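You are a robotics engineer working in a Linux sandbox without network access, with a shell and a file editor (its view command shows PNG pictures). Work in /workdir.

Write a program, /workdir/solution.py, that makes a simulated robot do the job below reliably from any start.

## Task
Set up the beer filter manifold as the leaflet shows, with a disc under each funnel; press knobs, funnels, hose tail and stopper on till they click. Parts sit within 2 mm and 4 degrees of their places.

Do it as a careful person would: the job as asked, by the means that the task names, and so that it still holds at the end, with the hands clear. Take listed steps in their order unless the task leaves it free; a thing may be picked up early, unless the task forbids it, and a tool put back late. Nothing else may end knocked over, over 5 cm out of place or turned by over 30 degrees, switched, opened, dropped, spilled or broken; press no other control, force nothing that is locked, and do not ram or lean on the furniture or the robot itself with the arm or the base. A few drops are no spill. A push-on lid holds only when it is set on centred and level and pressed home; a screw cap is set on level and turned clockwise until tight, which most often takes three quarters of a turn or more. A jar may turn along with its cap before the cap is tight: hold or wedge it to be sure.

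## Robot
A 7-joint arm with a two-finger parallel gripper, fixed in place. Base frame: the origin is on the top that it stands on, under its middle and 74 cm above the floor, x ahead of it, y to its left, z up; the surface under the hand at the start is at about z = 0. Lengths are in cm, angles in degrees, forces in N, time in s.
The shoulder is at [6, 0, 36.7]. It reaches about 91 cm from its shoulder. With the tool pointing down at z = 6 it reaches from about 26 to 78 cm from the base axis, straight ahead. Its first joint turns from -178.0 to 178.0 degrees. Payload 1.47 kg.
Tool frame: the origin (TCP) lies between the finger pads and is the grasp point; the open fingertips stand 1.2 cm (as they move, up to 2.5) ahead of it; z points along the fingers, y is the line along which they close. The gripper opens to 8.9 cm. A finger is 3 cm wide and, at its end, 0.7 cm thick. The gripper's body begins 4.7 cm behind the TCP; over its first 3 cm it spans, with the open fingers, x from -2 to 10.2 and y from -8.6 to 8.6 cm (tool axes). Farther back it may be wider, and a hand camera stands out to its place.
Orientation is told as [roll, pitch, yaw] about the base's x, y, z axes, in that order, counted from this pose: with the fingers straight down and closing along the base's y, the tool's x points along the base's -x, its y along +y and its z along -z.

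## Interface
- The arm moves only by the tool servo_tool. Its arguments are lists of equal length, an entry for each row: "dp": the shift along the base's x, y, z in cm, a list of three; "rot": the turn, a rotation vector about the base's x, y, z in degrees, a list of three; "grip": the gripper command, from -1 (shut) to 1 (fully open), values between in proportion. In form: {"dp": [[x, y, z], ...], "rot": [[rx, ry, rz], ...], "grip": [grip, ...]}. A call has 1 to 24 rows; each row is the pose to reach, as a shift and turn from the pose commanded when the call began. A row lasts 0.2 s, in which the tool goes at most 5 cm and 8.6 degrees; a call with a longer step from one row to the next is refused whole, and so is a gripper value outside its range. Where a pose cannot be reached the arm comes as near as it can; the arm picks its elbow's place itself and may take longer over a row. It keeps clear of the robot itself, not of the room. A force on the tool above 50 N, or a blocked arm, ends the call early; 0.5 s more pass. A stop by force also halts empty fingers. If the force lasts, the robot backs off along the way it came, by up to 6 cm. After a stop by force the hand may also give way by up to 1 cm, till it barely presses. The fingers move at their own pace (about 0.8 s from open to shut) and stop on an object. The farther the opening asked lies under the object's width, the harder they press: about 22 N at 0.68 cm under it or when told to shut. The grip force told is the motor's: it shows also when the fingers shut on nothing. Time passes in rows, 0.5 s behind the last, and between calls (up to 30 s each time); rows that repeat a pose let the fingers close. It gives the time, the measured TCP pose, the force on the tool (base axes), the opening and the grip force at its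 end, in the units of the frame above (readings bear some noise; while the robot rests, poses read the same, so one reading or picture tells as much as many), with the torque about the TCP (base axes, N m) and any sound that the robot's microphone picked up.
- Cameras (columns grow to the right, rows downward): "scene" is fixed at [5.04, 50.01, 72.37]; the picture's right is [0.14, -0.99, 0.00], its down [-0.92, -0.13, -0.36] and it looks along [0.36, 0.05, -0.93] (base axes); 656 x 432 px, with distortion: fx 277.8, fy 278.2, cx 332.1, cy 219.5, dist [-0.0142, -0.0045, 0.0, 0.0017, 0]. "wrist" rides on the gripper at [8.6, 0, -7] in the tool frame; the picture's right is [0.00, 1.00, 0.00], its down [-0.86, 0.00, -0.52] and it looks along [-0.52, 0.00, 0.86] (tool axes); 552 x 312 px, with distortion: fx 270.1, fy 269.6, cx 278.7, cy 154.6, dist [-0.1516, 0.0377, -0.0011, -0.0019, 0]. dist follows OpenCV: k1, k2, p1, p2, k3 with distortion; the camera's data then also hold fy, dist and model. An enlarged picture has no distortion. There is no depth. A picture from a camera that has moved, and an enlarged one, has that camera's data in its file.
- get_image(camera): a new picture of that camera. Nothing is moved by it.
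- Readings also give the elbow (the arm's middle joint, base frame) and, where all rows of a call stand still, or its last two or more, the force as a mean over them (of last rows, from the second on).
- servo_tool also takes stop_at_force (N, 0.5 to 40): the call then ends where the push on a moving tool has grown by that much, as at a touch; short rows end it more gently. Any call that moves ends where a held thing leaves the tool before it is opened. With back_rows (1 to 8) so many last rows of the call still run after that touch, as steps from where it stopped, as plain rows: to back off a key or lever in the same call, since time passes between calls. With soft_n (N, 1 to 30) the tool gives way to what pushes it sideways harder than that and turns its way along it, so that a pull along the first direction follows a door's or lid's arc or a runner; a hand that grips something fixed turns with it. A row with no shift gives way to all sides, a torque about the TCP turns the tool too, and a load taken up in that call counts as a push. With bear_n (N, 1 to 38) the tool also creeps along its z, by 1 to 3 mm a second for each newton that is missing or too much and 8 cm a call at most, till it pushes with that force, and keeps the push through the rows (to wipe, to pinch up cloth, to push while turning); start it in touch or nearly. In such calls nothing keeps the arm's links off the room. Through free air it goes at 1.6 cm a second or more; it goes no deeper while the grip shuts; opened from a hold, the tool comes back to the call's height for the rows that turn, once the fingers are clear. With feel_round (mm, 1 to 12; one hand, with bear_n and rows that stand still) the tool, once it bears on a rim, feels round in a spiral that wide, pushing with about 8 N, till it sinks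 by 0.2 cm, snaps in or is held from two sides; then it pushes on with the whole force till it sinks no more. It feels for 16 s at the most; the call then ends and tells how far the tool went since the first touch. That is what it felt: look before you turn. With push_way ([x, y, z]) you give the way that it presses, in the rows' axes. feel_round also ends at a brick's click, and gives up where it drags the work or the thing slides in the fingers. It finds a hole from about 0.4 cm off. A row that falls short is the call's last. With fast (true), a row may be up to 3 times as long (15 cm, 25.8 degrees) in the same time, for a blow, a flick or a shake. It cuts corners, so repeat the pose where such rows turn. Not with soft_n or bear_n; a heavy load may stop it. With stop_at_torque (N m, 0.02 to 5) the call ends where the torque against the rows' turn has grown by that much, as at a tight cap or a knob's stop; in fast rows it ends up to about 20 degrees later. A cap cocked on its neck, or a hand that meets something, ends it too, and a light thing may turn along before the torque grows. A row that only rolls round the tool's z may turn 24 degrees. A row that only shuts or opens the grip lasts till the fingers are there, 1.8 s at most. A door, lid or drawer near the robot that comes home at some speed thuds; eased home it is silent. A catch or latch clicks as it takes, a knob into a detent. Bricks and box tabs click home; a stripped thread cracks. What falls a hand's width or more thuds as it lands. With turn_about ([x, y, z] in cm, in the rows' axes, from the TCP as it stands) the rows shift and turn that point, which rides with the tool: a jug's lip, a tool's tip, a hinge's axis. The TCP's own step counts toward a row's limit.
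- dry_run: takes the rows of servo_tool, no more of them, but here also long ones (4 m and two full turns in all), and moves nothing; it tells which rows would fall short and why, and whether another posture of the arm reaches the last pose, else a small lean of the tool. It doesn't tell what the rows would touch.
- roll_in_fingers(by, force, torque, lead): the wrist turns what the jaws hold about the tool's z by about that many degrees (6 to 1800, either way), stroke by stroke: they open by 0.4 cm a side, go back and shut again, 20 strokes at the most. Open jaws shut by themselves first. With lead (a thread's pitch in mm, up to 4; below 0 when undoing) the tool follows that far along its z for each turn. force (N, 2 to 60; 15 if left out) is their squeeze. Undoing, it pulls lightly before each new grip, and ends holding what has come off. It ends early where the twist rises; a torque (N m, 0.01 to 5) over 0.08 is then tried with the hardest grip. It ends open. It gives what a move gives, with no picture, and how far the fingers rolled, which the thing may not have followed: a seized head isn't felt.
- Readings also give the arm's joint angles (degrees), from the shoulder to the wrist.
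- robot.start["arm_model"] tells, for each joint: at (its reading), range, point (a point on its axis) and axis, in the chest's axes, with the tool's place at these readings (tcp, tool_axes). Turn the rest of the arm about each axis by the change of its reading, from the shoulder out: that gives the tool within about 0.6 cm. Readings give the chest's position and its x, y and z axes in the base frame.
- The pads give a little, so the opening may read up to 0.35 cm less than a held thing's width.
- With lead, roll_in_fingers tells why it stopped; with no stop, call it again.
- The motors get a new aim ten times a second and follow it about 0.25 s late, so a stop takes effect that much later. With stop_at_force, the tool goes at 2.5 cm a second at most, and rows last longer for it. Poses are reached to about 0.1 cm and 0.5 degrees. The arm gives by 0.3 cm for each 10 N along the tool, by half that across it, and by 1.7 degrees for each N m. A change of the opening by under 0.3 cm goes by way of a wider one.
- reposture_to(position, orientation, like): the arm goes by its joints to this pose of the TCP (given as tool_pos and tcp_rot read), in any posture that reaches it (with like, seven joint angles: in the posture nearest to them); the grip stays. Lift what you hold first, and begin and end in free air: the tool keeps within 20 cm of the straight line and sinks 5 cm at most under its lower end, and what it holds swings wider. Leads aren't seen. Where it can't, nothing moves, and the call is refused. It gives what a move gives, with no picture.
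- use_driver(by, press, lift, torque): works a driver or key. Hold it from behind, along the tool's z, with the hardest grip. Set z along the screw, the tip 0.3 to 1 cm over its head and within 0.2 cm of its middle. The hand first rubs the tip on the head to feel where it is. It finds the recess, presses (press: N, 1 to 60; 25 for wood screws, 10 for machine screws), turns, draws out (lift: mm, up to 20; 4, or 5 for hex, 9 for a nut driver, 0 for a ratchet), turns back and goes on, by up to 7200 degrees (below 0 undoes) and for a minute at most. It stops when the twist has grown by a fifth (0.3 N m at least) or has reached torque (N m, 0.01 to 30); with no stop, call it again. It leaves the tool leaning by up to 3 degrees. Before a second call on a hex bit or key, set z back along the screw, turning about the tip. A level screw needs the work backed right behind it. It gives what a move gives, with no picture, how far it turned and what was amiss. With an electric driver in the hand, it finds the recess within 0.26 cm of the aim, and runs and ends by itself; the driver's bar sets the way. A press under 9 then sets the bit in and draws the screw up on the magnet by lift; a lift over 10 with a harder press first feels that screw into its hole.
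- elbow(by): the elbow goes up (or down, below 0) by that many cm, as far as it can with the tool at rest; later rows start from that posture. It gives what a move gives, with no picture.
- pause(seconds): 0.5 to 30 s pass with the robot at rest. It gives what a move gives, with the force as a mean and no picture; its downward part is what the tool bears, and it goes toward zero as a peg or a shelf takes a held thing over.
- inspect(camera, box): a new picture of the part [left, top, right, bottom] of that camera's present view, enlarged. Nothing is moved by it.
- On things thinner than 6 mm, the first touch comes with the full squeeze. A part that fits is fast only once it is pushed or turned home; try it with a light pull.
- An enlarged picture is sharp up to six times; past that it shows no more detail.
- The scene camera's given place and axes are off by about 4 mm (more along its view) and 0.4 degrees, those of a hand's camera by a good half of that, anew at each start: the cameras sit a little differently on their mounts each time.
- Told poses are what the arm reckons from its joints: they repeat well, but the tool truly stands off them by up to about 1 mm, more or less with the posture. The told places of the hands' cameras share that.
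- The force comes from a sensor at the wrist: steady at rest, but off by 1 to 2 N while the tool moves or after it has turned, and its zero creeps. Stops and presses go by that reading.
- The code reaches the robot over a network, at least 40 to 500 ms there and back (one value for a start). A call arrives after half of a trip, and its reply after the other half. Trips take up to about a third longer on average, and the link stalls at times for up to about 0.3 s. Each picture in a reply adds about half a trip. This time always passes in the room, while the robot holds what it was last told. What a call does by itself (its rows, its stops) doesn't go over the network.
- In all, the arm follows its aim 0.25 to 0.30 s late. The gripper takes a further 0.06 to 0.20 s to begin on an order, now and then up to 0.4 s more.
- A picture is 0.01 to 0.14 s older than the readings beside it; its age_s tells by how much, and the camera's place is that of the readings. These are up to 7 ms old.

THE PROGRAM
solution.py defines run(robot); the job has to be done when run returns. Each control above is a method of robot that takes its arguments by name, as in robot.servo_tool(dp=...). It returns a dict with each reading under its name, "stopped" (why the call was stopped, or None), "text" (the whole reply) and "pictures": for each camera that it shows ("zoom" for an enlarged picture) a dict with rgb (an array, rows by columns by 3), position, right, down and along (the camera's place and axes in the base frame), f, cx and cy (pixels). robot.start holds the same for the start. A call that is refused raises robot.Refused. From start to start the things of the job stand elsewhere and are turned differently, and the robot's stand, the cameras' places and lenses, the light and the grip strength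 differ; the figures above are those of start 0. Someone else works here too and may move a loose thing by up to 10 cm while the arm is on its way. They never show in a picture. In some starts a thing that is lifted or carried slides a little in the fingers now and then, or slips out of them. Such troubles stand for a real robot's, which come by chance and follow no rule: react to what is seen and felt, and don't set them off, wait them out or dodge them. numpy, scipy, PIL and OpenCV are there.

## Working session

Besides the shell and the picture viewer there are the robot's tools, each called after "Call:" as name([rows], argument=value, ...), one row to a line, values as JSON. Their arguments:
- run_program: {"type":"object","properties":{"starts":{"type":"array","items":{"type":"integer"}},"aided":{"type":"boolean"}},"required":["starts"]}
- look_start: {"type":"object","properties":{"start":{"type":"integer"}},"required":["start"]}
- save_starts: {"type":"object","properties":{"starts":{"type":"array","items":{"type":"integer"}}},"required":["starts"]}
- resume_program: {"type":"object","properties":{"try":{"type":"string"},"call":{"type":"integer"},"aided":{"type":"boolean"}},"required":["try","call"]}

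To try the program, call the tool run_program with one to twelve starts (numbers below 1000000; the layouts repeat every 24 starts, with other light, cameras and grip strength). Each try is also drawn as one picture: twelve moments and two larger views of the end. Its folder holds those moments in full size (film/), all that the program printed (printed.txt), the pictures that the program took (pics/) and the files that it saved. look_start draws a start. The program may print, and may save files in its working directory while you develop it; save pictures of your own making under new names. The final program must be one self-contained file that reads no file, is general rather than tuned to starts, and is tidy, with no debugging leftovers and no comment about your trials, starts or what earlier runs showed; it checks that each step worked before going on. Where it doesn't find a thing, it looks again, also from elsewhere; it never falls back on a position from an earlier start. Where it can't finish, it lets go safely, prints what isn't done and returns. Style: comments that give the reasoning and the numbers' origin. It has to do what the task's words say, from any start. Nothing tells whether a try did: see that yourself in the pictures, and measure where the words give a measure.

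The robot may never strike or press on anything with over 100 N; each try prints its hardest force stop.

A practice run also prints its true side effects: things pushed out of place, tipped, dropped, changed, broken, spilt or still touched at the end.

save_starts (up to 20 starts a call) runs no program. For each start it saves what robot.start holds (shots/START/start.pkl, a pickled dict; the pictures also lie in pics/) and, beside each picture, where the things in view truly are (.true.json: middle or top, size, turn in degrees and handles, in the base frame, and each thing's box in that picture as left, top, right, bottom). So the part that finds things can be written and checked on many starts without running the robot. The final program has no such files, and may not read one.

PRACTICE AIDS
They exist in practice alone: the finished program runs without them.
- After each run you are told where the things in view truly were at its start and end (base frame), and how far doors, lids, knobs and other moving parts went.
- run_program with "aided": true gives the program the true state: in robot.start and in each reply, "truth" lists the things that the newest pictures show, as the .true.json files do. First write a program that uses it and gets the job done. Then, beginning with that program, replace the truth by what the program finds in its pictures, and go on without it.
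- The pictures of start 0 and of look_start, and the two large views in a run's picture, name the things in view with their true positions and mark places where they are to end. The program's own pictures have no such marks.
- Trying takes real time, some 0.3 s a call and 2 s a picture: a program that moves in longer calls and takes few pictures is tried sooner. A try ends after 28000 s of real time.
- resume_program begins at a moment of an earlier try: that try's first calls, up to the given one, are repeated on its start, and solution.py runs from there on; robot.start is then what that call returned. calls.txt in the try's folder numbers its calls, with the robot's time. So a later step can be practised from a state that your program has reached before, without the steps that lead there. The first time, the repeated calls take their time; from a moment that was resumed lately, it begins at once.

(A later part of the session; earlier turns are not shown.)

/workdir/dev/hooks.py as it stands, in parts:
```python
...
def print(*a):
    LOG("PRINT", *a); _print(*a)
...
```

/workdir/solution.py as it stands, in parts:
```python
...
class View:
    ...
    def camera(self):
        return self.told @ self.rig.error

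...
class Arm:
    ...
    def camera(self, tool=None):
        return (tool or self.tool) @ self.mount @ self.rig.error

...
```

```bash
cd /workdir; cat src/c_parts.py
```

```text
class Block:
    """An obstacle: a box, or a cylinder round its own z, and the margin that its doubtful place asks for."""

    def __init__(self, pose, half, margin, is_round=False):
        self.pose, self.half, self.margin, self.is_round = pose, np.array(half, float), margin, is_round

    def distance(self, points):
        out = np.abs(self.pose.local(points))
        if self.is_round:
            out = np.stack([np.hypot(out[..., 0], out[..., 1]), out[..., 2]], -1) - self.half[1:]
        else:
            out = out - self.half
        return np.linalg.norm(np.maximum(out, 0), axis=-1) + np.minimum(out.max(-1), 0) - self.margin

    def hides(self, points, eye):
        """Which of the points (own frame) does the block hide from the eye?"""
        ways = eye - points + 1e-9
        enter, leave = np.sort([(-self.half - points) / ways, (self.half - points) / ways], axis=0)
        if self.is_round:
            flat = (ways[:, :2] ** 2).sum(1)
            nearest = -(points * ways)[:, :2].sum(1) / flat
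            chord = np.sqrt(np.maximum(nearest ** 2 + (self.half[0] ** 2 - (points[:, :2] ** 2).sum(1)) / flat, 0))
            enter[:, 0], leave[:, 0] = nearest - chord, nearest + chord
        return np.minimum(leave.min(1), 1) > np.maximum(enter.max(1), 0)


def screens_near(blocks, point):
    """The blocks that may hide what is round the point, as the camera looks down at 40 degrees or more."""
    return [(block, block.pose) for block in blocks
            if block.distance(point) < 2 + 1.2 * (block.pose.place[2] + np.abs(block.pose.axes[2]) @ block.half)]


def box(pose, low, high, margin):
    low, high = np.array(low, float), np.array(high, float)
    return Block(pose @ Pose((low + high) / 2), (high - low) / 2, margin)


def drums(pose, sizes, margin):
    """Cylinders round the pose's z, each given by radius, lower end and upper end."""
    return [Block(pose @ Pose((0, 0, (low + high) / 2)), (r, r, (high - low) / 2), margin, True) for r, low, high in sizes]


def placed(balls, poses):
    """The balls at each of the poses: an array of poses by balls by 4."""
    places, axes = np.array([p.place for p in poses]), np.array([p.axes for p in poses])
    centres = balls[:, :3] @ axes.transpose(0, 2, 1) + places[:, None]
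    return np.concatenate([centres, np.broadcast_to(balls[:, 3:], centres.shape[:2] + (1,))], -1)


def clearances(balls, blocks):
    """The least gap between each set of balls and each block: an array of sets by blocks."""
    low, high = (balls[..., :3] - balls[..., 3:]).min((0, 1)), (balls[..., :3] + balls[..., 3:]).max((0, 1))
    gaps = np.full((len(balls), len(blocks)), 99.0)
    for i, block in enumerate(blocks):
        if np.linalg.norm(block.pose.place - np.clip(block.pose.place, low, high)) < np.linalg.norm(block.half) + 5:
            gaps[:, i] = (block.distance(balls[..., :3]) - balls[..., 3]).min(1)
    return gaps


class Kind:
    """A sort of part.

    bulk: cylinders that enclose it (radius, from, to). grips: the stretches that the pads can hold
    (width, from, to), the best first. tilts: the angles of its axis at which it can be left on a table
    (a lid that is left at 65 settles upright).
    rises: the heights at which it may stand upright, on the table, in its rack or on its pedestal.
    entry: how far it goes into or over its seat.
    """

    def __init__(self, name, colour, shape, bulk, grips, tilts, rises, entry, clicks):
        self.name, self.colour, self.shape, self.bulk, self.grips = name, colour, shape, bulk, grips
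        self.tilts, self.rises, self.entry, self.clicks = tilts, rises, entry, clicks

    def resting(self, spot, tilt, heading=0.0):
        """Its pose on the table with its middle over the spot and its top leaning toward the heading."""
        axes = turn([0, 0, heading]) @ turn([0, tilt, 0])
        pose = Pose(np.array([spot[0], spot[1], 0.0]) - axes @ self.shape.middle * [1, 1, 0], axes)
        return pose.shifted(-UP * self.lowest(pose))

    def lowest(self, pose):
        r, z = self.shape.section.T
        return pose.place[2] + (z * pose.axis[2] - r * np.hypot(*pose.axis[:2])).min()

    def middle(self, pose):
        return pose.apply(self.shape.middle)

    def balls(self, least=0.0):
        """Balls (x, y, z, radius) that stand for it, or for what is wider than that radius, in clearance tests."""
        return np.array([[*level(a)[:2] * (r - 0.3), z, 0.3] for r, low, high in self.bulk if r > least
                         for z in np.linspace(low + 0.3, high - 0.3, int((high - low) / 2) + 2) for a in range(0, 360, 45)])


# All sections are in cm, measured from close pictures of the parts from several sides.
KNOB = Kind("valve knob", "green",
            Shape([(0, 1.1), (0.41, 1.1), (0.41, 0.12), (0.53, 0), (1.2, 0), (1.21, 1.87), (1.08, 2), (0, 2)], unseen=(1,), inner=0.6),
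            bulk=[(1.2, 0, 2)], grips=[(2.4, 0, 1.9)], tilts=(0, 90, 180), rises=(0,), entry=1.1, clicks=True)
TAIL = Kind("hose tail", "red",
            Shape([(0, 0), (0.5, 0), (0.59, 0.09), (0.59, 1.4), (1.04, 1.4), (1.04, 2.8), (0.56, 2.8), (0.46, 3.5),
                   (0.57, 3.5), (0.46, 4.2), (0.57, 4.2), (0.46, 4.9), (0, 4.9)], unseen=(1, 7, 9)),
            bulk=[(0.6, 0, 4.9), (1.05, 1.4, 2.8)], grips=[(2.1, 1.4, 2.8), (1.15, 2.9, 4.9), (1.2, 0, 1.3)],
            tilts=(0, 90), rises=(0, 1), entry=1.4, clicks=True)
STOPPER = Kind("stopper", "black",
               Shape([(0, 0), (0.5, 0), (0.59, 0.09), (0.59, 1.4), (1.03, 1.4), (1.03, 3.05), (0.9, 3.2), (0, 3.2)], unseen=(1,)),
               bulk=[(0.6, 0, 1.4), (1.05, 1.4, 3.2)], grips=[(2.1, 1.4, 3.1)], tilts=(0, 90, 180), rises=(0, 1),
               entry=1.4, clicks=True)
HEAD = Kind("filter head", "steel",
            Shape([(0, 0), (0.7, 0), (0.8, 0.1), (0.8, 2.6), (1.4, 2.6), (1.4, 3), (2.4, 4), (2.4, 5.2), (2.31, 5.3),
                   (2.16, 5.3), (2.05, 5.18), (2.05, 4.97), (0, 4.97)], unseen=(1,)),
            bulk=[(0.8, 0, 2.6), (1.7, 2.6, 3.5), (2.4, 3.5, 5.3)], grips=[(4.8, 4, 5.25), (1.6, 0, 2.5)],
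            tilts=(0, 70, 90, 180), rises=(0, 1), entry=2.6, clicks=False)
DISC = Kind("disc", "ivory", Shape([(0, 0), (1.98, 0), (1.98, 0.56), (0, 0.6)], inner=1),
            bulk=[(2, 0, 0.6)], grips=[(4.0, 0, 0.6)], tilts=(0,), rises=(1.8, 0), entry=0.3, clicks=False)
FUNNEL = Kind("funnel", "amber",
              Shape([(2.45, 0), (2.89, 0), (2.89, 1.4), (2.47, 1.4), (2.82, 6.8), (2.48, 6.8), (2.15, 1.4), (1.85, 1.4),
                     (1.85, 1), (2.45, 1)], unseen=(6, 7, 8, 9)),
              bulk=[(2.9, 0, 1.4), (2.8, 1.4, 6.8)], grips=[(5.6, 4.8, 6.8)], tilts=(0, 90, 180), rises=(0,), entry=0.8, clicks=True)
LID = Kind("lid", "blue",
           Shape([(0, 0), (2.29, 0), (2.4, 0.68), (2.9, 0.68), (2.9, 0.9), (2.8, 1), (0.8, 1), (0.8, 2.6), (0.6, 2.8), (0, 2.8)]),
           bulk=[(2.4, 0, 0.7), (2.9, 0.7, 1), (0.8, 1, 2.8)], grips=[(1.6, 1, 2.7), (5.8, 0.65, 1)], tilts=(0, 65, 141, 180), rises=(0,),
           entry=0.7, clicks=False)
KINDS = (KNOB, TAIL, STOPPER, HEAD, DISC, FUNNEL, LID)  # the order of the leaflet's steps

# The manifold's own round fittings, with heights over the table.
SOCKET = Shape([(0, 5.5), (1.4, 5.5), (1.4, 8.2), (1, 8.2), (0.84, 8), (0.84, 5.7), (0, 5.7)], unseen=(1, 5))
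PORT = Shape([(0, 5.1), (1.15, 5.1), (1.15, 6.4), (0.78, 6.4), (0.63, 6.24), (0.63, 5.3), (0, 5.3)], unseen=(1, 5))
VALVE = Shape([(0, 2.1), (1.15, 2.1), (1.15, 4.7), (1.05, 4.8), (0.4, 4.8), (0.4, 5.78), (0.28, 5.9), (0, 5.9)])
PIPE = 1.5  # the radius of the pipe that joins them


class Station:
    """A fitting of the manifold, the parts that it takes (kind, height of the foot), and how many are on."""

    def __init__(self, name, fitting, x, y, takes):
        self.name, self.fitting, self.spot, self.takes, self.filled = name, fitting, np.array([x, y, 0.0]), takes, 0

    def wants(self):
        return self.takes[self.filled][0] if self.filled < len(self.takes) else None

    def seat(self, manifold, layer=None):
        return manifold @ Pose(self.spot + UP * self.takes[self.filled if layer is None else layer][1])

    def pieces(self, manifold):
        return [(self.fitting, manifold @ Pose(self.spot))] + [
            (kind.shape, self.seat(manifold, layer)) for layer, (kind, _) in enumerate(self.takes[:self.filled])]

    def blocks(self, manifold):
        blocks = drums(manifold @ Pose(self.spot), [(self.fitting.radius, 2, 4.8 if self.fitting is VALVE else self.fitting.height)], 0.05)
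        if self.fitting is VALVE:
            blocks += drums(manifold @ Pose(self.spot), [(0.4, 4.8, 5.9)], 0.05)
        for layer, (kind, _) in enumerate(self.takes[:self.filled]):
            blocks += drums(self.seat(manifold, layer), kind.bulk, 0.05)
        return blocks


def manifold_stations():
    """The manifold's frame lies on the table under its middle socket, with x toward the red port."""
    stack = [(HEAD, 5.6), (DISC, 10.58), (FUNNEL, 10.1), (LID, 16.22)]
    columns = (("left", -9.5), ("middle", 0.0), ("right", 9.5))
    return ([Station(f"{name} valve", VALVE, x, -5.2, [(KNOB, 4.8)]) for name, x in columns]
            + [Station("red port", PORT, 15.5, 0, [(TAIL, 5.0)]), Station("black port", PORT, -15.5, 0, [(STOPPER, 5.0)])]
            + [Station(f"{name} socket", SOCKET, x, 0, stack) for name, x in columns])


def manifold_frame_blocks(pose):
    """The pipe, the valves' arms and the two gabled end plates."""
    blocks = [Block(pose @ Pose((0, 0, 3.7), turn([0, 90, 0])), (PIPE, PIPE, 18), 0.1, True)]
    blocks += [box(pose, (x - 0.7, -5, 2.8), (x + 0.7, 0, 4.4), 0.1) for x in (-9.5, 0, 9.5)]
    for x in (-18.1, 18.1):
        blocks += [box(pose, (x - 0.65, -y, 0), (x + 0.65, y, z), 0.1) for y, z in ((2.8, 6.3), (4.4, 5.2), (6.1, 3.6))]
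    return blocks


# The robot's mounting plate on its foot, and its column; then the post on the plate's back corner.
ROBOT_STAND = ([box(Pose(), (-14, -13, 6.8), (13.85, 21.65, 10.2), 0.2)] + drums(Pose(), [(11.2, 0, 6.8)], 0.3)
               + drums(Pose(SHOULDER), [(6.5, 10, 36)], 0.5))
POST = drums(Pose((-10, 17, 0)), [(2.5, 10, 150)], 0.5)

RACKS = ((10.8, 3.6), (5.6, 2.4))  # half the length, and the height, of the heads' rack and of the small one
LEAFLET_SLOPE = np.radians(59.5)


def leaflet_blocks(pose):
    """The leaflet (42 by 35 cm), its prop, and the wall that it stands against."""
    face = pose @ Pose(axes=turn([0, -np.degrees(LEAFLET_SLOPE), 0]))
    return [box(face, (0, -21.1, -2), (35.5, 21.1, 0), 0.8), box(pose, (9, -21.1, 0), (24, 21.1, 15), 0.8),
            box(pose, (3, -21.1, 0), (24, 21.1, 5), 0.8), box(Pose(pose.place), (20, -200, 0), (40, 200, 200), 1.0)]
```

```bash
cd /workdir; cat src/d_see.py
```

```text
# A part in plain view scores from 0.55 to 0.95. One that is half hidden scores less, and so does a look-alike,
# though a toppled part with its shadow may pass for an upright one up to 0.7.
CERTAIN, SURE, LIKELY = 0.72, 0.55, 0.38
FIXED = 1e-4  # the spread of a shift or turn that a fit is to leave alone


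class Thing:
    """A loose part as last seen, and how well the pictures bore it out (0 to 1)."""

    def __init__(self, kind, pose, score):
        self.kind, self.pose, self.score = kind, pose, score
        self.middle, self.tilt = kind.middle(pose), angle(pose.axis, UP)

    def is_like(self, other, within, degrees=20):
        return np.linalg.norm(self.middle - other.middle) < within and angle(self.pose.axis, other.pose.axis) < degrees

    def shows_in(self, view, screens):
        return view.sees((self.middle + 0.4 * UP)[None], screens)[0]

    def blocks(self, margin=0.3):
        return drums(self.pose, self.kind.bulk, margin)

    def stand(self):
        """The pedestal that a raised disc must be on."""
        return drums(self.pose, [(1.6, -self.pose.place[2], 0)], 0.1) if self.kind is DISC and self.pose.place[2] > 1 else []


def fit(views, pieces, pose, shifts, turns, reach, about=(0, 0, 0), screens=(), axes=np.eye(3)):
    """Move a rigid group of pieces from the pose till its outline lies on the views' edges.

    Shifts (cm) and turns (degrees) are how far it may be off along and round the axes;
    reach (cm) is how far edges are looked for. Returns the pose and the outline's agreement.
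    """
    so_far, scale = np.zeros(6), max(view.scale(pose.apply(about)) for view in views)
    for pixels in (np.clip(reach * scale, 4, 40), np.clip(reach * scale / 3, 4, 12), 4):
        centre, group = pose.apply(about), [(shape, pose @ own) for shape, own in pieces]
        outlines = [Outline(view, group, screens) for view in views]
        searches = [EdgeSearch(outline, np.round(pixels)) for outline in outlines if len(outline.points)]
        if not searches:
            return pose, 0.0
        rates = np.vstack([search.motion(centre, axes) for search in searches])
        change = settle(searches, rates, [*shifts, *turns], np.geomspace(pixels / 2, 1, 4), so_far)
        pose, so_far = pose.turned(axes @ change[3:], centre).shifted(axes @ change[:3]), so_far + change
    return pose, match(views, [(shape, pose @ own) for shape, own in pieces], screens)


def match(views, pieces, screens=()):
    """How well the views' edges follow the pieces' outline: near 1 for a perfect match, near 0 by chance."""
    outlines = [Outline(view, pieces, screens) for view in views]
    return sum(outline.support() for outline in outlines) / max(sum(outline.weights.sum() for outline in outlines), 10)


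def colour_match(view, kind, pose):
    """1 if the part's colour fills its outline and ends there, down to 0 if it does neither."""
    view, circle = view.reduced(pose.place, 10), np.array([level(a) for a in range(0, 360, 15)])
    rings = np.array([view.pixels(pose.apply(r * circle + z * UP)) for r, z in kind.shape.section]).round().astype(np.int32)
    inside = np.zeros(view.valid.shape, np.uint8)
    for pair in zip(rings, rings[1:]):
        cv2.fillConvexPoly(inside, cv2.convexHull(np.vstack(pair)), 1)
    outside = cv2.distanceTransform(1 - inside, cv2.DIST_L2, 3) / view.scale(pose.place)
    within = beyond = view.tint(kind.colour)
    if kind is DISC:
        # In the hand's shadow, a disc may be no lighter than what is round it. The sheen on its rest is like it, but darker.
        grey = view.rgb[..., 1]
        within, beyond = view.tint("shaded ivory"), beyond * (grey > 0.75 * cv2.mean(grey, inside)[0])
    areas = (within, inside > 0), (beyond, (outside > 0.3) & (outside < 0.9))
    share, spill = (tint[mask].sum() / max((view.valid[mask] > 0).sum(), 1) for tint, mask in areas)
    # Shadows and highlights, and the funnel's bore and collar, take up to two thirds of the outline.
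    return min(1.0, share / 0.33) * (1.0 if kind.colour in ("steel", "black") else max(1 - 2 * spill, 0))


def scan(view, kind, pose, reach, screens=(), plane=np.eye(3)[:2]):
    """Slide the part in a plane, within reach of the pose, to where its outline agrees best."""
    outline = Outline(view, [(kind.shape, pose)], screens, spacing=3.0)
    if len(outline.points) < 20:
        return Thing(kind, pose, 0.0)
    total, middle = np.cumsum(outline.weights), kind.middle(pose)
    keep = np.searchsorted(total, np.linspace(0, total[-1], 70, endpoint=False))
    steps = np.arange(-reach, reach + 0.01, min(0.22, 2.2 / view.scale(middle)))
    shifts = np.dstack(np.meshgrid(steps, steps)).reshape(-1, 2) @ plane
    moves = (view.pixels(middle + shifts) - view.pixels(middle)).astype(np.float32)
    field = sample(view.field, outline.pixels[keep].astype(np.float32) + moves[:, None])
    scores = field.reshape(len(shifts), -1) @ outline.doubled[keep].ravel() / len(keep)
    return Thing(kind, pose.shifted(shifts[scores.argmax()]), scores.max())


def guesses_near(view, kind, spot, toppled, screens=()):
    """How the part might rest within 2.8 cm of the spot: upright, or else in any other way."""
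    view = view.reduced(spot, 10)
    if toppled:
        return [scan(view, kind, kind.resting(spot, tilt, heading), 2.8, screens)
                for tilt in kind.tilts[1:] for heading in range(0, 360, 360 if tilt == 180 else 15)]
    # One picture can't tell a part on the table from one that stands a little higher on the same line of sight.
    guess = scan(view, kind, kind.resting(spot, 0).shifted(UP * kind.rises[0]), 2.8, screens)
    sight = guess.middle - view.camera.place
    return [Thing(kind, guess.pose.shifted(sight * (rise - kind.rises[0]) / sight[2]), guess.score) for rise in kind.rises]


def refine(views, guess, blocks, reach=0.4):
    """The guess, fitted to those of the views that show it among the blocks, and scored by outline and colour."""
    kind, screens = guess.kind, screens_near(blocks, guess.middle)
    views = [view for view in views if guess.shows_in(view, screens)]
    if not views:
        return Thing(kind, guess.pose, 0.0)
    lean = 1.0 if guess.tilt < 4 or guess.tilt > 176 else 12.0
    pose, score = fit(views, [(kind.shape, Pose())], guess.pose, [0.7] * 3, [lean] * 3, reach, kind.shape.middle, screens)
    return Thing(kind, pose, score * np.mean([colour_match(view, kind, pose) for view in views]))


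def grounded(thing, eye, within):
    """The part set straight and moved along the line of sight to a height at which it can rest, if one is that near."""
    kind, pose, sight = thing.kind, thing.pose, thing.middle - eye
    if thing.tilt < 3.5:
        pose = Pose(thing.middle - kind.shape.middle)
    drop = min((rise - kind.lowest(pose) for rise in (kind.rises if thing.tilt < 3.5 else [0])), key=abs)
    return Thing(kind, pose.shifted(sight * drop / min(sight[2], -1)) if abs(drop) < within else pose, thing.score)


def best_of(views, guesses, tries, blocks):
    """The most promising guesses that differ from each other, refined."""
    chosen = []
    for guess in sorted(guesses, key=lambda g: -g.score):
        rivals = [other for other in chosen if guess.is_like(other, 2, 181)]
        if len(rivals) < 5 and not any(guess.is_like(other, 0.6, 10) for other in rivals):
            chosen.append(guess)
        if len(chosen) == tries:
            break
    things = sorted((refine(views, guess, blocks) for guess in chosen), key=lambda thing: -thing.score)
    # The guesses for a lying part are 15 degrees apart, which is more than one fit makes up for.
    for thing, swerve in itertools.product([thing for thing in things if 20 < thing.tilt < 160][:3], (-7, 7)):
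        view = max(views, key=lambda view: view.margin(thing.middle)).reduced(thing.middle, 10)
        pose = thing.pose.turned(swerve * UP, thing.middle)
        things.append(refine(views, scan(view, thing.kind, pose, 0.8, screens_near(blocks, thing.middle)), blocks))
    return things


def balance(rig, views):
    """Take the camera's colour cast from the ring round the robot, which is mostly bare grey table."""
    ring = np.array([SHOULDER + r * level(a) for r in range(22, 50, 2) for a in range(-90, 91, 2)])
    colours = np.vstack([sample(view.rgb, view.pixels(ring[view.shows(ring)])) for view in views])
    rig.cast = np.median(colours / colours.mean(1, keepdims=True), 0).astype(np.float32)


def calibrate(rig, views, pieces, pose):
    """Fit the camera's mounting, the manifold and the joints' zeros together, to views of the manifold from several sides.

    A joint that is off by a third of a degree shifts the hand by more than a seat's chamfer, and differently in each posture.
    """
    so_far, spreads = np.zeros(16), [0.3] * 6 + [1, 1, 2] + [0.15] * 7
    for reach in (16, 12, 8, 5, 4, 4):
        outlines = [Outline(view, [(shape, pose @ own) for shape, own in pieces]) for view in views]
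        searches = {outline.view: EdgeSearch(outline, reach) for outline in outlines if len(outline.points)}
        rates = np.vstack([np.column_stack([-search.motion(view.camera.place, view.camera.axes), search.motion(pose.place)[:, [0, 1, 5]],
                                            *(-search.motion(point)[:, 3:] @ way for point, way in view.hinges)])
                           for view, search in searches.items()])
        change = settle(searches.values(), rates, spreads, np.geomspace(reach / 2, 1, 4), so_far)
        rig.error, rig.zeros, so_far = rig.error @ Pose(change[:3], turn(change[3:6])), rig.zeros + change[9:], so_far + change
        pose = pose.turned(UP * change[8], pose.place).shifted([*change[6:8], 0])
        for view in views:
            for (point, way), degrees in zip(view.hinges, change[9:]):
                view.told = view.told.turned(way * degrees, point)
    return pose


class Chart:
    """Pictures laid out as a map of the table, for things at a given height."""

    CELL = 0.4
    GRID = np.dstack(np.meshgrid(np.arange(-24, 90, CELL), np.arange(-90, 90, CELL), [0.0], indexing="ij"))

    def __init__(self, views):
        self.views = views

    def layer(self, image_of, z):
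        total, count = np.zeros((2, *self.GRID.shape[:2]), np.float32)
        for view in self.views:
            pixels = view.pixels(self.GRID + UP * z)
            shown = sample(view.valid, pixels) > 200
            total += sample(image_of(view), pixels) * shown
            count += shown
        return total / np.maximum(count, 0.5)

    def colour(self, name, z, blur=0.4):
        return cv2.GaussianBlur(self.layer(lambda view: view.tint(name), z), (0, 0), blur / self.CELL)

    def lightness(self, z):
        """As a logarithm, so that a step in it is the same in light and shade; about 0 on the table."""
        grey = np.log(self.layer(lambda view: view.rgb[..., 1], z) + 1)
        return np.clip(grey - np.median(grey[grey > 0]), -0.7, 0.7) * (grey > 0)

    def best_pose(self, marks, headings):
        """The level pose that best lays marks (a layer, points, a weight) on their layers, and its score."""
        rows, columns = self.GRID.shape[:2]
        marks = [(np.pad(layer * weight / len(points), 200), points) for layer, points, weight in marks]
        best = (-9.0, None)
        for heading in headings:
            axes, total = turn([0, 0, heading]), np.zeros((rows, columns), np.float32)
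            for layer, points in marks:
                for i, j in np.round(np.array(points) @ axes[:2, :2].T / self.CELL).astype(int) + 200:
                    total += layer[i:i + rows, j:j + columns]
            if total.max() > best[0]:
                best = total.max(), Pose(self.GRID.reshape(-1, 3)[total.argmax()], axes)
        return best[1], best[0]

    def covered(self, blocks, z, room=0.0):
        mask = np.zeros(self.GRID.shape[:2], bool)
        for block in blocks:
            span = np.linalg.norm(block.half) + block.margin + room
            part = tuple(slice(*np.maximum((block.pose.place[i] + [-span, span] - self.GRID[0, 0, i]) / self.CELL, 0).astype(int))
                         for i in (0, 1))
            mask[part] |= block.distance(self.GRID[part] + UP * z) < room
        return mask


def grid(xs, ys):
    return list(itertools.product(xs, ys))


def find_table(chart):
    """A box round the table's top, which measures 85 by 130 cm and lies square to the robot, from its long edges."""
    grey, x, y = chart.lightness(0), 42.5, 65
    ends, sides = (cv2.dilate(np.minimum(np.abs(cv2.blur(np.gradient(grey, axis=axis), size)), 0.1), np.ones((3, 3), np.uint8))
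                   for axis, size in ((0, (15, 1)), (1, (1, 15))))
    marks = [(ends, grid([-x, x], np.linspace(-y, y, 30)), 1.0), (sides, grid(np.linspace(-x, x, 20), [-y, y]), 1.0)]
    return box(chart.best_pose(marks, [0])[0], (-x, -y, -30), (x, y, 30), 0)


def find_leaflet(chart, table):
    """The leaflet's frame: on the table at the middle of its lower edge, with x toward its back.

    It faces the robot from the table's far half, and its border is some 1.7 times as light as what is round it.
    """
    far_half, along = chart.covered([table], 0) & (chart.GRID[..., 0] > table.pose.place[0]), range(-20, 21, 4)
    marks = [(chart.lightness(0.5) - 2 * ~far_half, grid([0.3], along), 2.0), (chart.lightness(0), grid([-0.8], along), -2.0)]
    for up in (4, 10, 16):
        layer, x = chart.lightness(up * np.sin(LEAFLET_SLOPE)), up * np.cos(LEAFLET_SLOPE)
        marks += [(layer, grid([x], [-20.2, 20.2]), 1.0), (layer, grid([x], [-22, 22]), -1.0)]
    pose, score = chart.best_pose(marks, np.arange(-30, 30, 1.5))
    return pose if score > 2 else None


def slid(views, pieces, guess, about=(0, 0, 0), screens=()):
    """The level pose within 1.8 cm and 9 degrees of the guess at which the pieces' outline agrees best, and how well."""
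    centre, steps = guess.apply(about), np.arange(-1.8, 1.81, 0.2)
    outlines = [Outline(view.reduced(centre, 10), [(shape, guess @ own) for shape, own in pieces], screens) for view in views]
    shifts, results = np.array([(x, y, 0) for x, y in grid(steps, steps)]), []
    for degrees in np.arange(-9, 9.1, 0.75):
        pose, total = guess.turned(degrees * UP, centre), np.zeros(len(shifts))
        for outline in outlines:
            pixels = outline.view.pixels(pose.apply(guess.local(outline.points)) + shifts[:, None])
            total += (sample(outline.view.field, pixels) * outline.doubled).sum(2) @ outline.weights
        results.append((pose.shifted(shifts[total.argmax()]), total.max()))
    return max(results, key=lambda pair: pair[1])


def find_manifold(chart, pieces):
    """Guesses come from its two blue end plates and its red port; the outlines of its fittings settle which one holds."""
    blue = chart.colour("blue", 4.5)
    marks = [(blue, grid([-18.1, 18.1], range(-4, 5, 2)), 1.0), (blue, grid([-20.5, 20.5], [-3, 0, 3]), -0.5),
             (chart.colour("red", 6.2, 0.6), [(15.5, 0)], 0.7)]
    guesses = sorted((chart.best_pose(marks, sector) for sector in np.arange(0, 360, 2.0).reshape(12, -1)), key=lambda pair: -pair[1])
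    return max((slid(chart.views, pieces, pose) for pose, _ in guesses[:4]), key=lambda pair: pair[1])[0]


def find_racks(chart, known):
    """Blocks for the two white racks, as far as they show."""
    blocks = []
    for half, top in RACKS:
        layer, along = chart.colour("pale", top) * ~chart.covered(known + blocks, top - 1), np.linspace(0.6 - half, half - 0.6, 8)
        marks = [(layer, grid(along, [-1.4, 1.4]), 1.0), (layer, grid(along[::2], [-2.6, 2.6]), -0.5),
                 (layer, grid([-half - 0.7, half + 0.7], [-1, 1]), -0.3)]
        pose, score = chart.best_pose(marks, np.arange(0, 180, 2.0))
        if score > 0.35:
            blocks += [box(pose, (-half, -1.95, 0), (half, 1.95, top), 0.25), box(pose, (-half, -3.2, 0), (half, 3.2, 0.5), 0.1)]
    return blocks


def curved_edges(view):
    """The density of edges, less those that run in one direction, over about a head's width."""
    blur, strength = 1.5 * view.f / view.camera.place[2], np.linalg.norm(view.field, axis=2)
    clear = strength > 0.6
    return cv2.GaussianBlur(strength * clear, (0, 0), blur) - np.linalg.norm(cv2.GaussianBlur(view.field * clear[..., None], (0, 0), blur), axis=2)


def find_parts(chart, kind, count, table, known, racks, near=None, doubted=()):
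    """Up to that many parts of the kind that are clear of the known blocks, anywhere on the table or near a point.

    Racks are those of the blocks that a part may stand in. Doubted things are those that a closer look did not bear out; their like ranks lower.
    """
    z = kind.shape.middle[2] + np.mean(kind.rises) / 2
    # Steel is as grey as the table, so only its curved edges give it away.
    signs = 4 * chart.layer(curved_edges, z + 1) if kind is HEAD else chart.colour(kind.colour, z)
    signs *= chart.covered([table], 0, -1) & ~chart.covered(set(known) - set(racks), min(z, 1.5), 0.8 if kind is HEAD else 0)
    if near is not None:
        signs *= np.linalg.norm(chart.GRID[..., :2] - near[:2], axis=2) < 16
    found, things = [], []
    # The last rounds are for a part that most of the views don't show.
    for least, toppled in itertools.product((0.4, 0.17), (False, True)):
        guesses, taken = [], known + [block for thing in found if thing.score > CERTAIN for block in thing.blocks(0) + thing.stand()]
        points = chart.GRID[(signs > least) & ~chart.covered(taken[len(known):], z, 2)]
        squares = np.round(points / 4) * 4
        for spot in np.unique(squares, axis=0):
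            here, screens = (squares == spot).all(1), screens_near(taken, spot)
            shown = {view: view.sees(points[here] + UP * z, screens).mean() for view in chart.views if view.margin(spot) > 0}
            for view in sorted(filter(shown.get, shown), key=lambda view: -view.margin(spot) - 400 * shown[view])[:2 - toppled]:
                guesses += guesses_near(view, kind, spot, toppled, screens)
        guesses = [guess for guess in guesses if guess.score > 0.2 and is_free(guess, taken)]
        for thing in best_of(chart.views, guesses, (10 + 4 * count) * (1 + 2 * toppled), taken):
            # The table's own edge, and the floor beyond it, lend their lines to anything near them.
            doubts = sum(thing.is_like(other, 1.2) for other in doubted) + (table.distance(thing.middle) > -7)
            things.append(grounded(Thing(kind, thing.pose, thing.score * 0.75 ** doubts), thing.middle + 40 * UP, 0.6))
        found = []
        for thing in sorted(things, key=lambda thing: -thing.score):
            if thing.score > LIKELY and len(found) < count and is_free(thing, known + [b for f in found for b in f.blocks(0) + f.stand()]):
                found.append(thing)
        if len(found) == count and found[-1].score > SURE and (toppled or near is None):
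            break
    return found


def is_free(thing, blocks):
    """Does the part rest on or near the table, without its body cutting deeply into any of the blocks?"""
    # A stem may stand in a rack's hole, but not in another part.
    body, whole = (clearances(placed(thing.kind.balls(least), [thing.pose]), blocks)[0] for least in (1.0, 0.0))
    gaps = np.where([block.is_round for block in blocks], whole, body) + [block.margin for block in blocks]
    core = np.array([thing.pose.apply(UP * thing.kind.grips[0][2]), thing.middle + min(0.4, thing.kind.shape.height / 4) * UP])
    return -1 < thing.kind.lowest(thing.pose) and (gaps > -0.6).all() and all(block.distance(core).min() > -block.margin for block in blocks)
```

```bash
cd /workdir; ls; ls dev | head -120 | tr '\n' ' '; head -12 dev/final_v2.py; ls /tmp/*.png | head -30
```

```text
dev
pics
runs
shots
solution.py
src
start0
brief.py build.sh cache calib.py crop.py e1.py e2.py e3.py e4.py e5.py final_v1.py final_v2.py hooks.py layouts.py ld.py lib0.py meas.py mosaic.py o1.txt o2.txt off.py rec.py res.sh s.png s2.png sheet.py src_v3 src_v4 sub.py sweeps.py t1.py t10.py t11.py t12.py t13.py t14.py t15.py t2.py t20.py t21.py t22.py t23.py t24.py t25.py t26.py t27.py t28.py t3.py t4.py t40.py t41.py t42.py t5.py t50.py t51.py t52.py t53.py t54.py t55.py t56.py t57.py t58.py t59.py t6.py t60.py t61.py t62.py t63.py t64.py t65.py t66.py t67.py t68.py t69.py t7.py t70.py t71.py t72.py t73.py t74.py t75.py t76.py t77.py t78.py t79.py t8.py t80.py t81.py t82.py t83.py t84.py t85.py t86.py t9.py unused.py variant.txt w0.pkl w1.pkl w10.pkl w11.pkl w2.pkl w3.pkl w4.pkl w5.pkl w6.pkl w7.pkl w8.pkl w9.pkl x1.py x10.py x11.py x12.py x13.py x14.py x15.py x2.py x3.py x4.py x5.py x6.py import contextlib
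import itertools
import re

import cv2
import numpy as np
from scipy.sparse.csgraph import dijkstra
from scipy.spatial.distance import cdist
from scipy.spatial.transform import Rotation

UP = np.array([0.0, 0.0, 1.0])
SHOULDER = np.array([6.0, 0.0, 0.0])  # the foot of the first joint's axis
/tmp/a.png
/tmp/b.png
```

```bash
cd /workdir; ls start0/pics; ls runs | head -8; ls runs/00[1-4]*/pics 2>/dev/null | head -40; ls pics | head
```

```text
000_scene.json
000_scene.png
000_wrist.json
000_wrist.png
002_start1
003_start0
004_start0
005_start0
006_start0
007_start0
008_start3
008_start5
runs/002_start1/pics:
000_scene.json
000_scene.png
000_wrist.json
000_wrist.png

runs/003_start0/pics:
000_scene.json
000_scene.png
000_wrist.json
000_wrist.png
001_zoom.json
001_zoom.png
002_zoom.json
002_zoom.png
003_zoom.json
003_zoom.png
004_zoom.json
004_zoom.png
005_zoom.json
005_zoom.png
006_zoom.json
006_zoom.png
007_zoom.json
007_zoom.png

runs/004_start0/pics:
000_scene.json
000_scene.png
000_wrist.json
000_wrist.png
005_zoom.json
005_zoom.png
010_zoom.json
010_zoom.png
015_zoom.json
015_zoom.png
020_zoom.json
020_zoom.png
025_zoom.json
```

```bash
cd /workdir; python - <<'E'
import cv2,glob,numpy as np
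for run in ('002_start1','003_start0'):
    fs=sorted(glob.glob(f'runs/{run}/pics/*_zoom.png')); print(run,len(fs))
fs=sorted(glob.glob('runs/003_start0/pics/*_zoom.png'))[:12]
ims=[cv2.resize(cv2.imread(f),(400,240)) for f in fs]; ims+= [ims[0]*0]*(-len(ims)%4)
cv2.imwrite('/tmp/a.png',np.vstack([np.hstack(ims[i:i+4]) for i in range(0,len(ims),4)]))
E
```

```text
002_start1 0
003_start0 7
```

View /tmp/a.png

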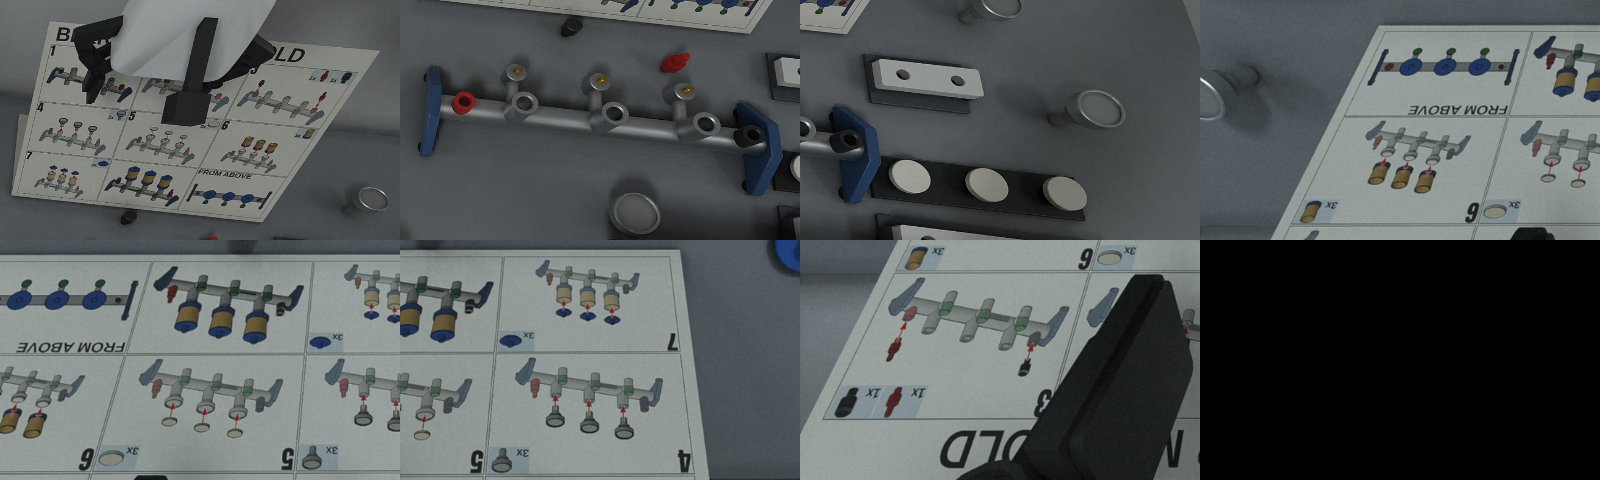

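```bash
cd /workdir; mkdir -p dev/src_v5; cp src/*.py dev/src_v5/; python - <<'E'
s=open('src/a_geom.py').read()
doc='''"""Sets up the beer filter manifold in its leaflet's order: knobs, hose tail and stopper, filter heads, discs, funnels, lids.

All the parts are round, so each is found by fitting the outline of its half section to enlarged pictures from the hand's camera.
Every part is looked at before it is taken, in the fingers, and on its seat; one that must click counts only once that was heard.
Lengths are in cm, angles in degrees and forces in N.
"""
'''
if not s.startswith('"""'): open('src/a_geom.py','w').write(doc+s)
E
dev/build.sh final; python dev/unused.py; grep -nE "open\(|print\(|pickle|imwrite|truth|start [0-9]|trial" solution.py; awk '{ if (length($0)>m) m=length($0) } END {print m}' solution.py; cp solution.py dev/final_v3.py
```

```text
2045 lines
unused []
longest line 147 6
[]
1654:                print(f"Looking again, as {setback}.")
2041:        print(f"Stopped, as {setback}.")
2045:            print(f"Not done: the {kind.name} on the {station.name}.")
147
```

Call:
run_program(starts=[132,133,134,135,136,137])

```text
start 132: the program ran to its end; ended at 1307 s after 708 calls; force stops 0; side effects: none; picture: runs/067_start132/film.png
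truly, at the start (base frame, cm): filter manifold middle [30.0, 11.9, 4.1], turned -91.0 degrees; filter head middle [42.3, 8.3, 2.7], turned -85.0 degrees; sintered disc middle [33.4, -12.7, 2.1], turned -89.0 degrees; funnel lid middle [9.0, 29.5, 1.4], turned 100.0 degrees; filter head middle [5.8, -30.0, 2.7], turned 8.0 degrees; sintered disc middle [33.6, -20.7, 2.1], turned -89.0 degrees; funnel lid middle [42.2, 26.9, 1.4], turned -56.0 degrees; filter head middle [52.9, -23.2, 2.7], turned 48.0 degrees; sintered disc middle [33.8, -28.7, 2.1], turned -89.0 degrees; funnel lid middle [27.1, 48.8, 1.4], turned -110.0 degrees; filter funnel middle [55.2, 43.7, 3.4], turned 174.0 degrees; valve knob middle [48.7, 48.0, 1.0], turned 159.0 degrees; filter funnel middle [8.0, 51.6, 3.4], turned 121.0 degrees; valve knob middle [41.2, 59.2, 1.0], turned 178.0 degrees; filter funnel middle [17.8, 53.5, 3.4], turned 70.0 degrees; valve knob middle [33.5, 38.8, 1.0], turned -15.0 degrees
truly, at the end (base frame, cm): filter manifold middle [29.9, 11.9, 4.1], turned -91.0 degrees; funnel lid middle [30.1, 11.9, 17.6], turned -53.0 degrees; funnel lid middle [30.3, 21.4, 17.6], turned -117.0 degrees; funnel lid middle [29.9, 2.4, 17.6], turned -172.0 degrees; filter funnel middle [30.3, 21.4, 13.5], turned -127.0 degrees; filter funnel middle [29.9, 2.4, 13.5], turned 37.0 degrees; valve knob middle [24.6, 2.5, 5.8], turned -157.0 degrees; filter funnel middle [30.1, 11.8, 13.5], turned 7.0 degrees; valve knob middle [25.1, 21.5, 5.8], turned 44.0 degrees; hose tail middle [29.7, -3.6, 7.5], turned -155.0 degrees; end stopper middle [30.5, 27.4, 6.6], turned 115.0 degrees; fitting holder middle [42.3, -10.7, 1.3], turned -96.0 degrees; filter head holder middle [23.0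, -21.0, 1.8], turned -90.0 degrees; disc rest middle [33.6, -20.7, 0.9], turned -89.0 degrees; manifold leaflet middle [61.9, 13.0, 13.3], turned -90.0 degrees
Looking again, as the valve knob is not home.

start 133: the program ran to its end; ended at 1064 s after 699 calls; force stops 0; side effects: none; picture: runs/067_start133/film.png
truly, at the start (base frame, cm): filter manifold middle [31.5, 17.0, 4.1], turned -90.0 degrees; filter head middle [47.1, -22.3, 2.7], turned -28.0 degrees; sintered disc middle [33.7, -8.0, 2.1], turned -90.0 degrees; funnel lid middle [12.2, 63.9, 1.4], turned 64.0 degrees; filter head middle [50.6, -33.6, 2.7], turned -30.0 degrees; sintered disc middle [33.7, -16.0, 2.1], turned -90.0 degrees; funnel lid middle [42.9, 45.1, 1.4], turned 98.0 degrees; filter head middle [30.1, -35.6, 2.7], turned 86.0 degrees; sintered disc middle [33.7, -24.0, 2.1], turned -90.0 degrees; funnel lid middle [52.3, 47.6, 1.4], turned 156.0 degrees; filter funnel middle [10.1, 40.0, 3.4], turned -101.0 degrees; valve knob middle [55.2, 55.5, 1.0], turned -114.0 degrees; filter funnel middle [14.8, 50.9, 3.4], turned 167.0 degrees; valve knob middle [8.8, 30.9, 1.0], turned 152.0 degrees; filter funnel middle [32.1, 56.2, 3.4], turned -84.0 degrees; valve knob middle [43.1, 34.2, 1.0], turned -37.0 degrees
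truly, at the end (base frame, cm): filter manifold middle [31.4, 17.0, 4.1], turned -90.0 degrees; funnel lid middle [31.6, 7.4, 17.6], turned -3.0 degrees; funnel lid middle [31.6, 26.5, 17.6], turned 96.0 degrees; funnel lid middle [31.6, 17.0, 17.6], turned 167.0 degrees; filter funnel middle [31.6, 26.5, 13.5], turned -135.0 degrees; valve knob middle [26.4, 7.5, 5.8], turned 7.0 degrees; filter funnel middle [31.6, 17.0, 13.5], turned 47.0 degrees; valve knob middle [26.4, 17.0, 5.8], turned 117.0 degrees; filter funnel middle [31.6, 7.5, 13.5], turned -130.0 degrees; valve knob middle [26.4, 26.5, 5.8], turned 6.0 degrees; hose tail middle [31.5, 1.5, 7.5], turned 25.0 degrees; end stopper middle [31.6, 32.5, 6.6], turned -82.0 degrees; manifold leaflet middle [59.8, 20.0, 13.3], turned -90.0 degrees; fitting holder middle [46.5, -10.7, 1.3], turned -88.0 degrees; filter head holder middle [23.0, -16.0, 1.8], turned -90.0 degrees; disc rest middle [33.7, -16.0, 0.9], turned -90.0 degrees
Looking again, as the stopper lies otherwise than it seemed.

start 134: the program ran to its end; ended at 1275 s after 745 calls; force stops 0; side effects: none; picture: runs/067_start134/film.png
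truly, at the start (base frame, cm): filter manifold middle [32.0, 16.8, 4.1], turned -91.0 degrees; filter head middle [20.7, -31.4, 2.7], turned -147.0 degrees; sintered disc middle [35.9, -10.5, 2.1], turned -93.0 degrees; funnel lid middle [26.0, 55.3, 1.4], turned 106.0 degrees; filter head middle [56.3, -25.8, 2.7], turned 158.0 degrees; sintered disc middle [35.4, -18.5, 2.1], turned -93.0 degrees; funnel lid middle [45.0, 17.4, 1.4], turned -25.0 degrees; filter head middle [20.5, -14.0, 1.9], turned 136.0 degrees; sintered disc middle [35.0, -26.5, 2.1], turned -93.0 degrees; funnel lid middle [31.5, 66.2, 1.4], turned -96.0 degrees; filter funnel middle [46.6, 61.6, 3.4], turned -70.0 degrees; valve knob middle [10.5, 24.7, 1.0], turned 107.0 degrees; filter funnel middle [20.3, 69.0, 3.4], turned -29.0 degrees; valve knob middle [4.3, 36.5, 1.0], turned 68.0 degrees; filter funnel middle [24.5, 43.8, 3.4], turned -161.0 degrees; valve knob middle [53.2, 44.6, 1.0], turned -166.0 degrees
truly, at the end (base frame, cm): filter manifold middle [32.0, 16.8, 4.1], turned -91.0 degrees; funnel lid middle [32.2, 16.8, 17.6], turned 74.0 degrees; funnel lid middle [32.4, 26.3, 17.6], turned -11.0 degrees; funnel lid middle [32.0, 7.4, 17.6], turned -151.0 degrees; filter funnel middle [32.2, 16.9, 13.5], turned 169.0 degrees; valve knob middle [27.1, 26.4, 5.8], turned -169.0 degrees; filter funnel middle [32.0, 7.4, 13.5], turned -96.0 degrees; valve knob middle [26.9, 16.9, 5.8], turned 88.0 degrees; filter funnel middle [32.4, 26.3, 13.5], turned 178.0 degrees; valve knob middle [26.7, 7.4, 5.8], turned 106.0 degrees; hose tail middle [31.8, 1.3, 7.5], turned -29.0 degrees; end stopper middle [32.5, 32.3, 6.6], turned -123.0 degrees; manifold leaflet middle [61.1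, 18.5, 13.3], turned -90.0 degrees; filter head holder middle [15.5, -13.6, 1.8], turned -89.0 degrees
Looking again, as the valve knob is not home.
Looking again, as the stopper lies otherwise than it seemed.

start 135: the program ran to its end; ended at 1463 s after 893 calls; force stops 0; side effects: none; picture: runs/067_start135/film.png
truly, at the start (base frame, cm): filter manifold middle [30.2, 11.4, 4.1], turned -92.0 degrees; filter head middle [23.0, -13.0, 3.7], turned -90.0 degrees; sintered disc middle [32.1, -14.2, 2.1], turned -91.0 degrees; filter head middle [9.5, -26.9, 2.7], turned -41.0 degrees; sintered disc middle [32.0, -22.2, 2.1], turned -91.0 degrees; funnel lid middle [28.4, 52.2, 1.4], turned 21.0 degrees; filter head middle [23.4, -40.6, 2.7], turned -133.0 degrees; sintered disc middle [31.9, -30.2, 2.1], turned -91.0 degrees; funnel lid middle [40.3, 49.7, 1.4], turned -2.0 degrees; filter funnel middle [27.5, 41.3, 3.4], turned 64.0 degrees; valve knob middle [48.2, 43.4, 1.0], turned -170.0 degrees; filter funnel middle [0.7, 54.0, 3.4], turned -144.0 degrees; valve knob middle [41.3, 16.2, 1.0], turned -142.0 degrees; filter funnel middle [43.6, 60.5, 3.4], turned -147.0 degrees; valve knob middle [39.7, 37.1, 1.0], turned 177.0 degrees; hose tail middle [44.8, 5.5, 2.5], turned -29.0 degrees
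truly, at the end (base frame, cm): filter manifold middle [30.2, 11.4, 4.1], turned -92.0 degrees; funnel lid middle [30.8, 20.9, 17.6], turned 140.0 degrees; funnel lid middle [30.0, 1.8, 17.6], turned -22.0 degrees; funnel lid middle [30.4, 11.4, 17.6], turned -18.0 degrees; filter funnel middle [30.7, 20.9, 13.5], turned 46.0 degrees; valve knob middle [24.8, 2.1, 5.8], turned 168.0 degrees; filter funnel middle [30.0, 1.9, 13.5], turned 104.0 degrees; valve knob middle [25.5, 21.1, 5.8], turned -109.0 degrees; filter funnel middle [30.4, 11.4, 13.5], turned 109.0 degrees; valve knob middle [25.2, 11.6, 5.8], turned 157.0 degrees; hose tail middle [29.8, -4.1, 7.5], turned -57.0 degrees; manifold leaflet middle [60.9, 1.1, 13.3], turned -91.0 degrees; filter head holder middle [23.0, -21.0, 1.8], turned -90.0 degrees; fitting holder middle [44.0, -17.0, 1.3], turned -90.0 degrees; disc rest middle [32.0, -22.2, 0.9], turned -91.0 degrees
Looking again, as the stopper lies otherwise than it seemed.
Looking again, as it slipped out of the fingers.
Looking again, as it slipped out of the fingers.
Looking again, as the filter head is not where it was.
Looking again, as it slipped out of the fingers.
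Looking again, as the funnel is not home.

start 136: the program ran to its end; ended at 1194 s after 802 calls; force stops 0; side effects: none; picture: runs/067_start136/film.png
truly, at the start (base frame, cm): filter manifold middle [31.1, 1.8, 4.1], turned -91.0 degrees; filter head middle [45.4, -10.3, 2.7], turned -2.0 degrees; sintered disc middle [32.5, -23.4, 2.1], turned -79.0 degrees; funnel lid middle [43.2, 7.3, 1.4], turned 99.0 degrees; filter head middle [15.8, -46.8, 2.7], turned -73.0 degrees; sintered disc middle [34.1, -31.3, 2.1], turned -79.0 degrees; funnel lid middle [44.5, 22.9, 1.4], turned 117.0 degrees; filter head middle [51.0, -39.8, 2.7], turned -85.0 degrees; sintered disc middle [35.6, -39.1, 2.1], turned -79.0 degrees; funnel lid middle [25.1, 52.8, 1.4], turned 89.0 degrees; filter funnel middle [45.9, 32.3, 3.4], turned 29.0 degrees; valve knob middle [21.3, 19.8, 1.0], turned -52.0 degrees; filter funnel middle [7.2, 31.6, 3.4], turned 176.0 degrees; valve knob middle [32.0, 34.5, 1.0], turned 78.0 degrees; filter funnel middle [27.5, 43.1, 3.4], turned 138.0 degrees; valve knob middle [36.9, 43.6, 1.0], turned -142.0 degrees
truly, at the end (base frame, cm): filter manifold middle [31.1, 1.8, 4.1], turned -91.0 degrees; funnel lid middle [31.5, 11.3, 17.6], turned 102.0 degrees; funnel lid middle [31.2, 1.8, 17.6], turned 130.0 degrees; funnel lid middle [31.1, -7.7, 17.6], turned -1.0 degrees; filter funnel middle [31.5, 11.3, 13.5], turned 26.0 degrees; valve knob middle [26.2, 11.4, 5.8], turned -35.0 degrees; filter funnel middle [31.2, 1.8, 13.5], turned 43.0 degrees; valve knob middle [26.0, 1.9, 5.8], turned 125.0 degrees; filter funnel middle [31.1, -7.7, 13.5], turned 70.0 degrees; valve knob middle [25.9, -7.6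, 5.8], turned -163.0 degrees; hose tail middle [30.9, -13.7, 7.5], turned -15.0 degrees; end stopper middle [31.5, 17.3, 6.6], turned -2.0 degrees; filter head holder middle [23.0, -31.0, 1.8], turned -90.0 degrees; manifold leaflet middle [61.3, 6.3, 13.3], turned -90.0 degrees; disc rest middle [34.1, -31.3, 0.9], turned -79.0 degrees; fitting holder middle [48.6, -26.6, 1.3], turned -70.0 degrees
Looking again, as the valve knob is not home.
Looking again, as the valve knob is not home.
Looking again, as the stopper lies otherwise than it seemed.
Looking again, as the funnel is not where it was.

start 137: the program ran to its end; ended at 1108 s after 714 calls; force stops 0; side effects: none; picture: runs/067_start137/film.png
truly, at the start (base frame, cm): filter manifold middle [31.8, 8.1, 4.1], turned -93.0 degrees; filter head middle [50.9, -36.5, 2.7], turned -125.0 degrees; sintered disc middle [32.8, -18.9, 2.1], turned -95.0 degrees; funnel lid middle [34.0, 32.8, 1.4], turned -1.0 degrees; filter head middle [35.7, -44.5, 2.7], turned 127.0 degrees; sintered disc middle [32.0, -26.9, 2.1], turned -95.0 degrees; funnel lid middle [14.2, 29.2, 1.4], turned -108.0 degrees; filter head middle [5.7, -40.5, 2.7], turned -170.0 degrees; sintered disc middle [31.3, -34.8, 2.1], turned -95.0 degrees; funnel lid middle [1.3, 40.3, 1.4], turned -136.0 degrees; filter funnel middle [16.4, 57.6, 3.4], turned 74.0 degrees; valve knob middle [42.0, 28.2, 1.0], turned 81.0 degrees; filter funnel middle [41.0, 43.1, 3.4], turned 10.0 degrees; valve knob middle [29.3, 53.4, 1.0], turned -66.0 degrees; filter funnel middle [56.2, 41.9, 3.4], turned 142.0 degrees; valve knob middle [24.2, 35.6, 1.0], turned -90.0 degrees
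truly, at the end (base frame, cm): filter manifold middle [31.7, 8.1, 4.1], turned -93.0 degrees; funnel lid middle [32.5, 17.6, 17.6], turned -157.0 degrees; funnel lid middle [32.0, 8.1, 17.6], turned 119.0 degrees; funnel lid middle [31.4, -1.4, 17.6], turned 124.0 degrees; filter funnel middle [31.4, -1.4, 13.5], turned 4.0 degrees; valve knob middle [27.3, 17.9, 5.8], turned 44.0 degrees; filter funnel middle [32.5, 17.6, 13.5], turned -2.0 degrees; valve knob middle [26.1, -1.1, 5.8], turned -96.0 degrees; filter funnel middle [32.0, 8.1, 13.5], turned 9.0 degrees; valve knob middle [26.7, 8.4, 5.8], turned -85.0 degrees; hose tail middle [31.0, -7.4, 7.5], turned -124.0 degrees; end stopper middle [32.8, 23.5, 6.6], turned 121.0 degrees; manifold leaflet middle [60.2, 11.3, 13.3], turned -91.0 degrees; filter head holder middle [23.0, -26.0, 1.8], turned -90.0 degrees
```

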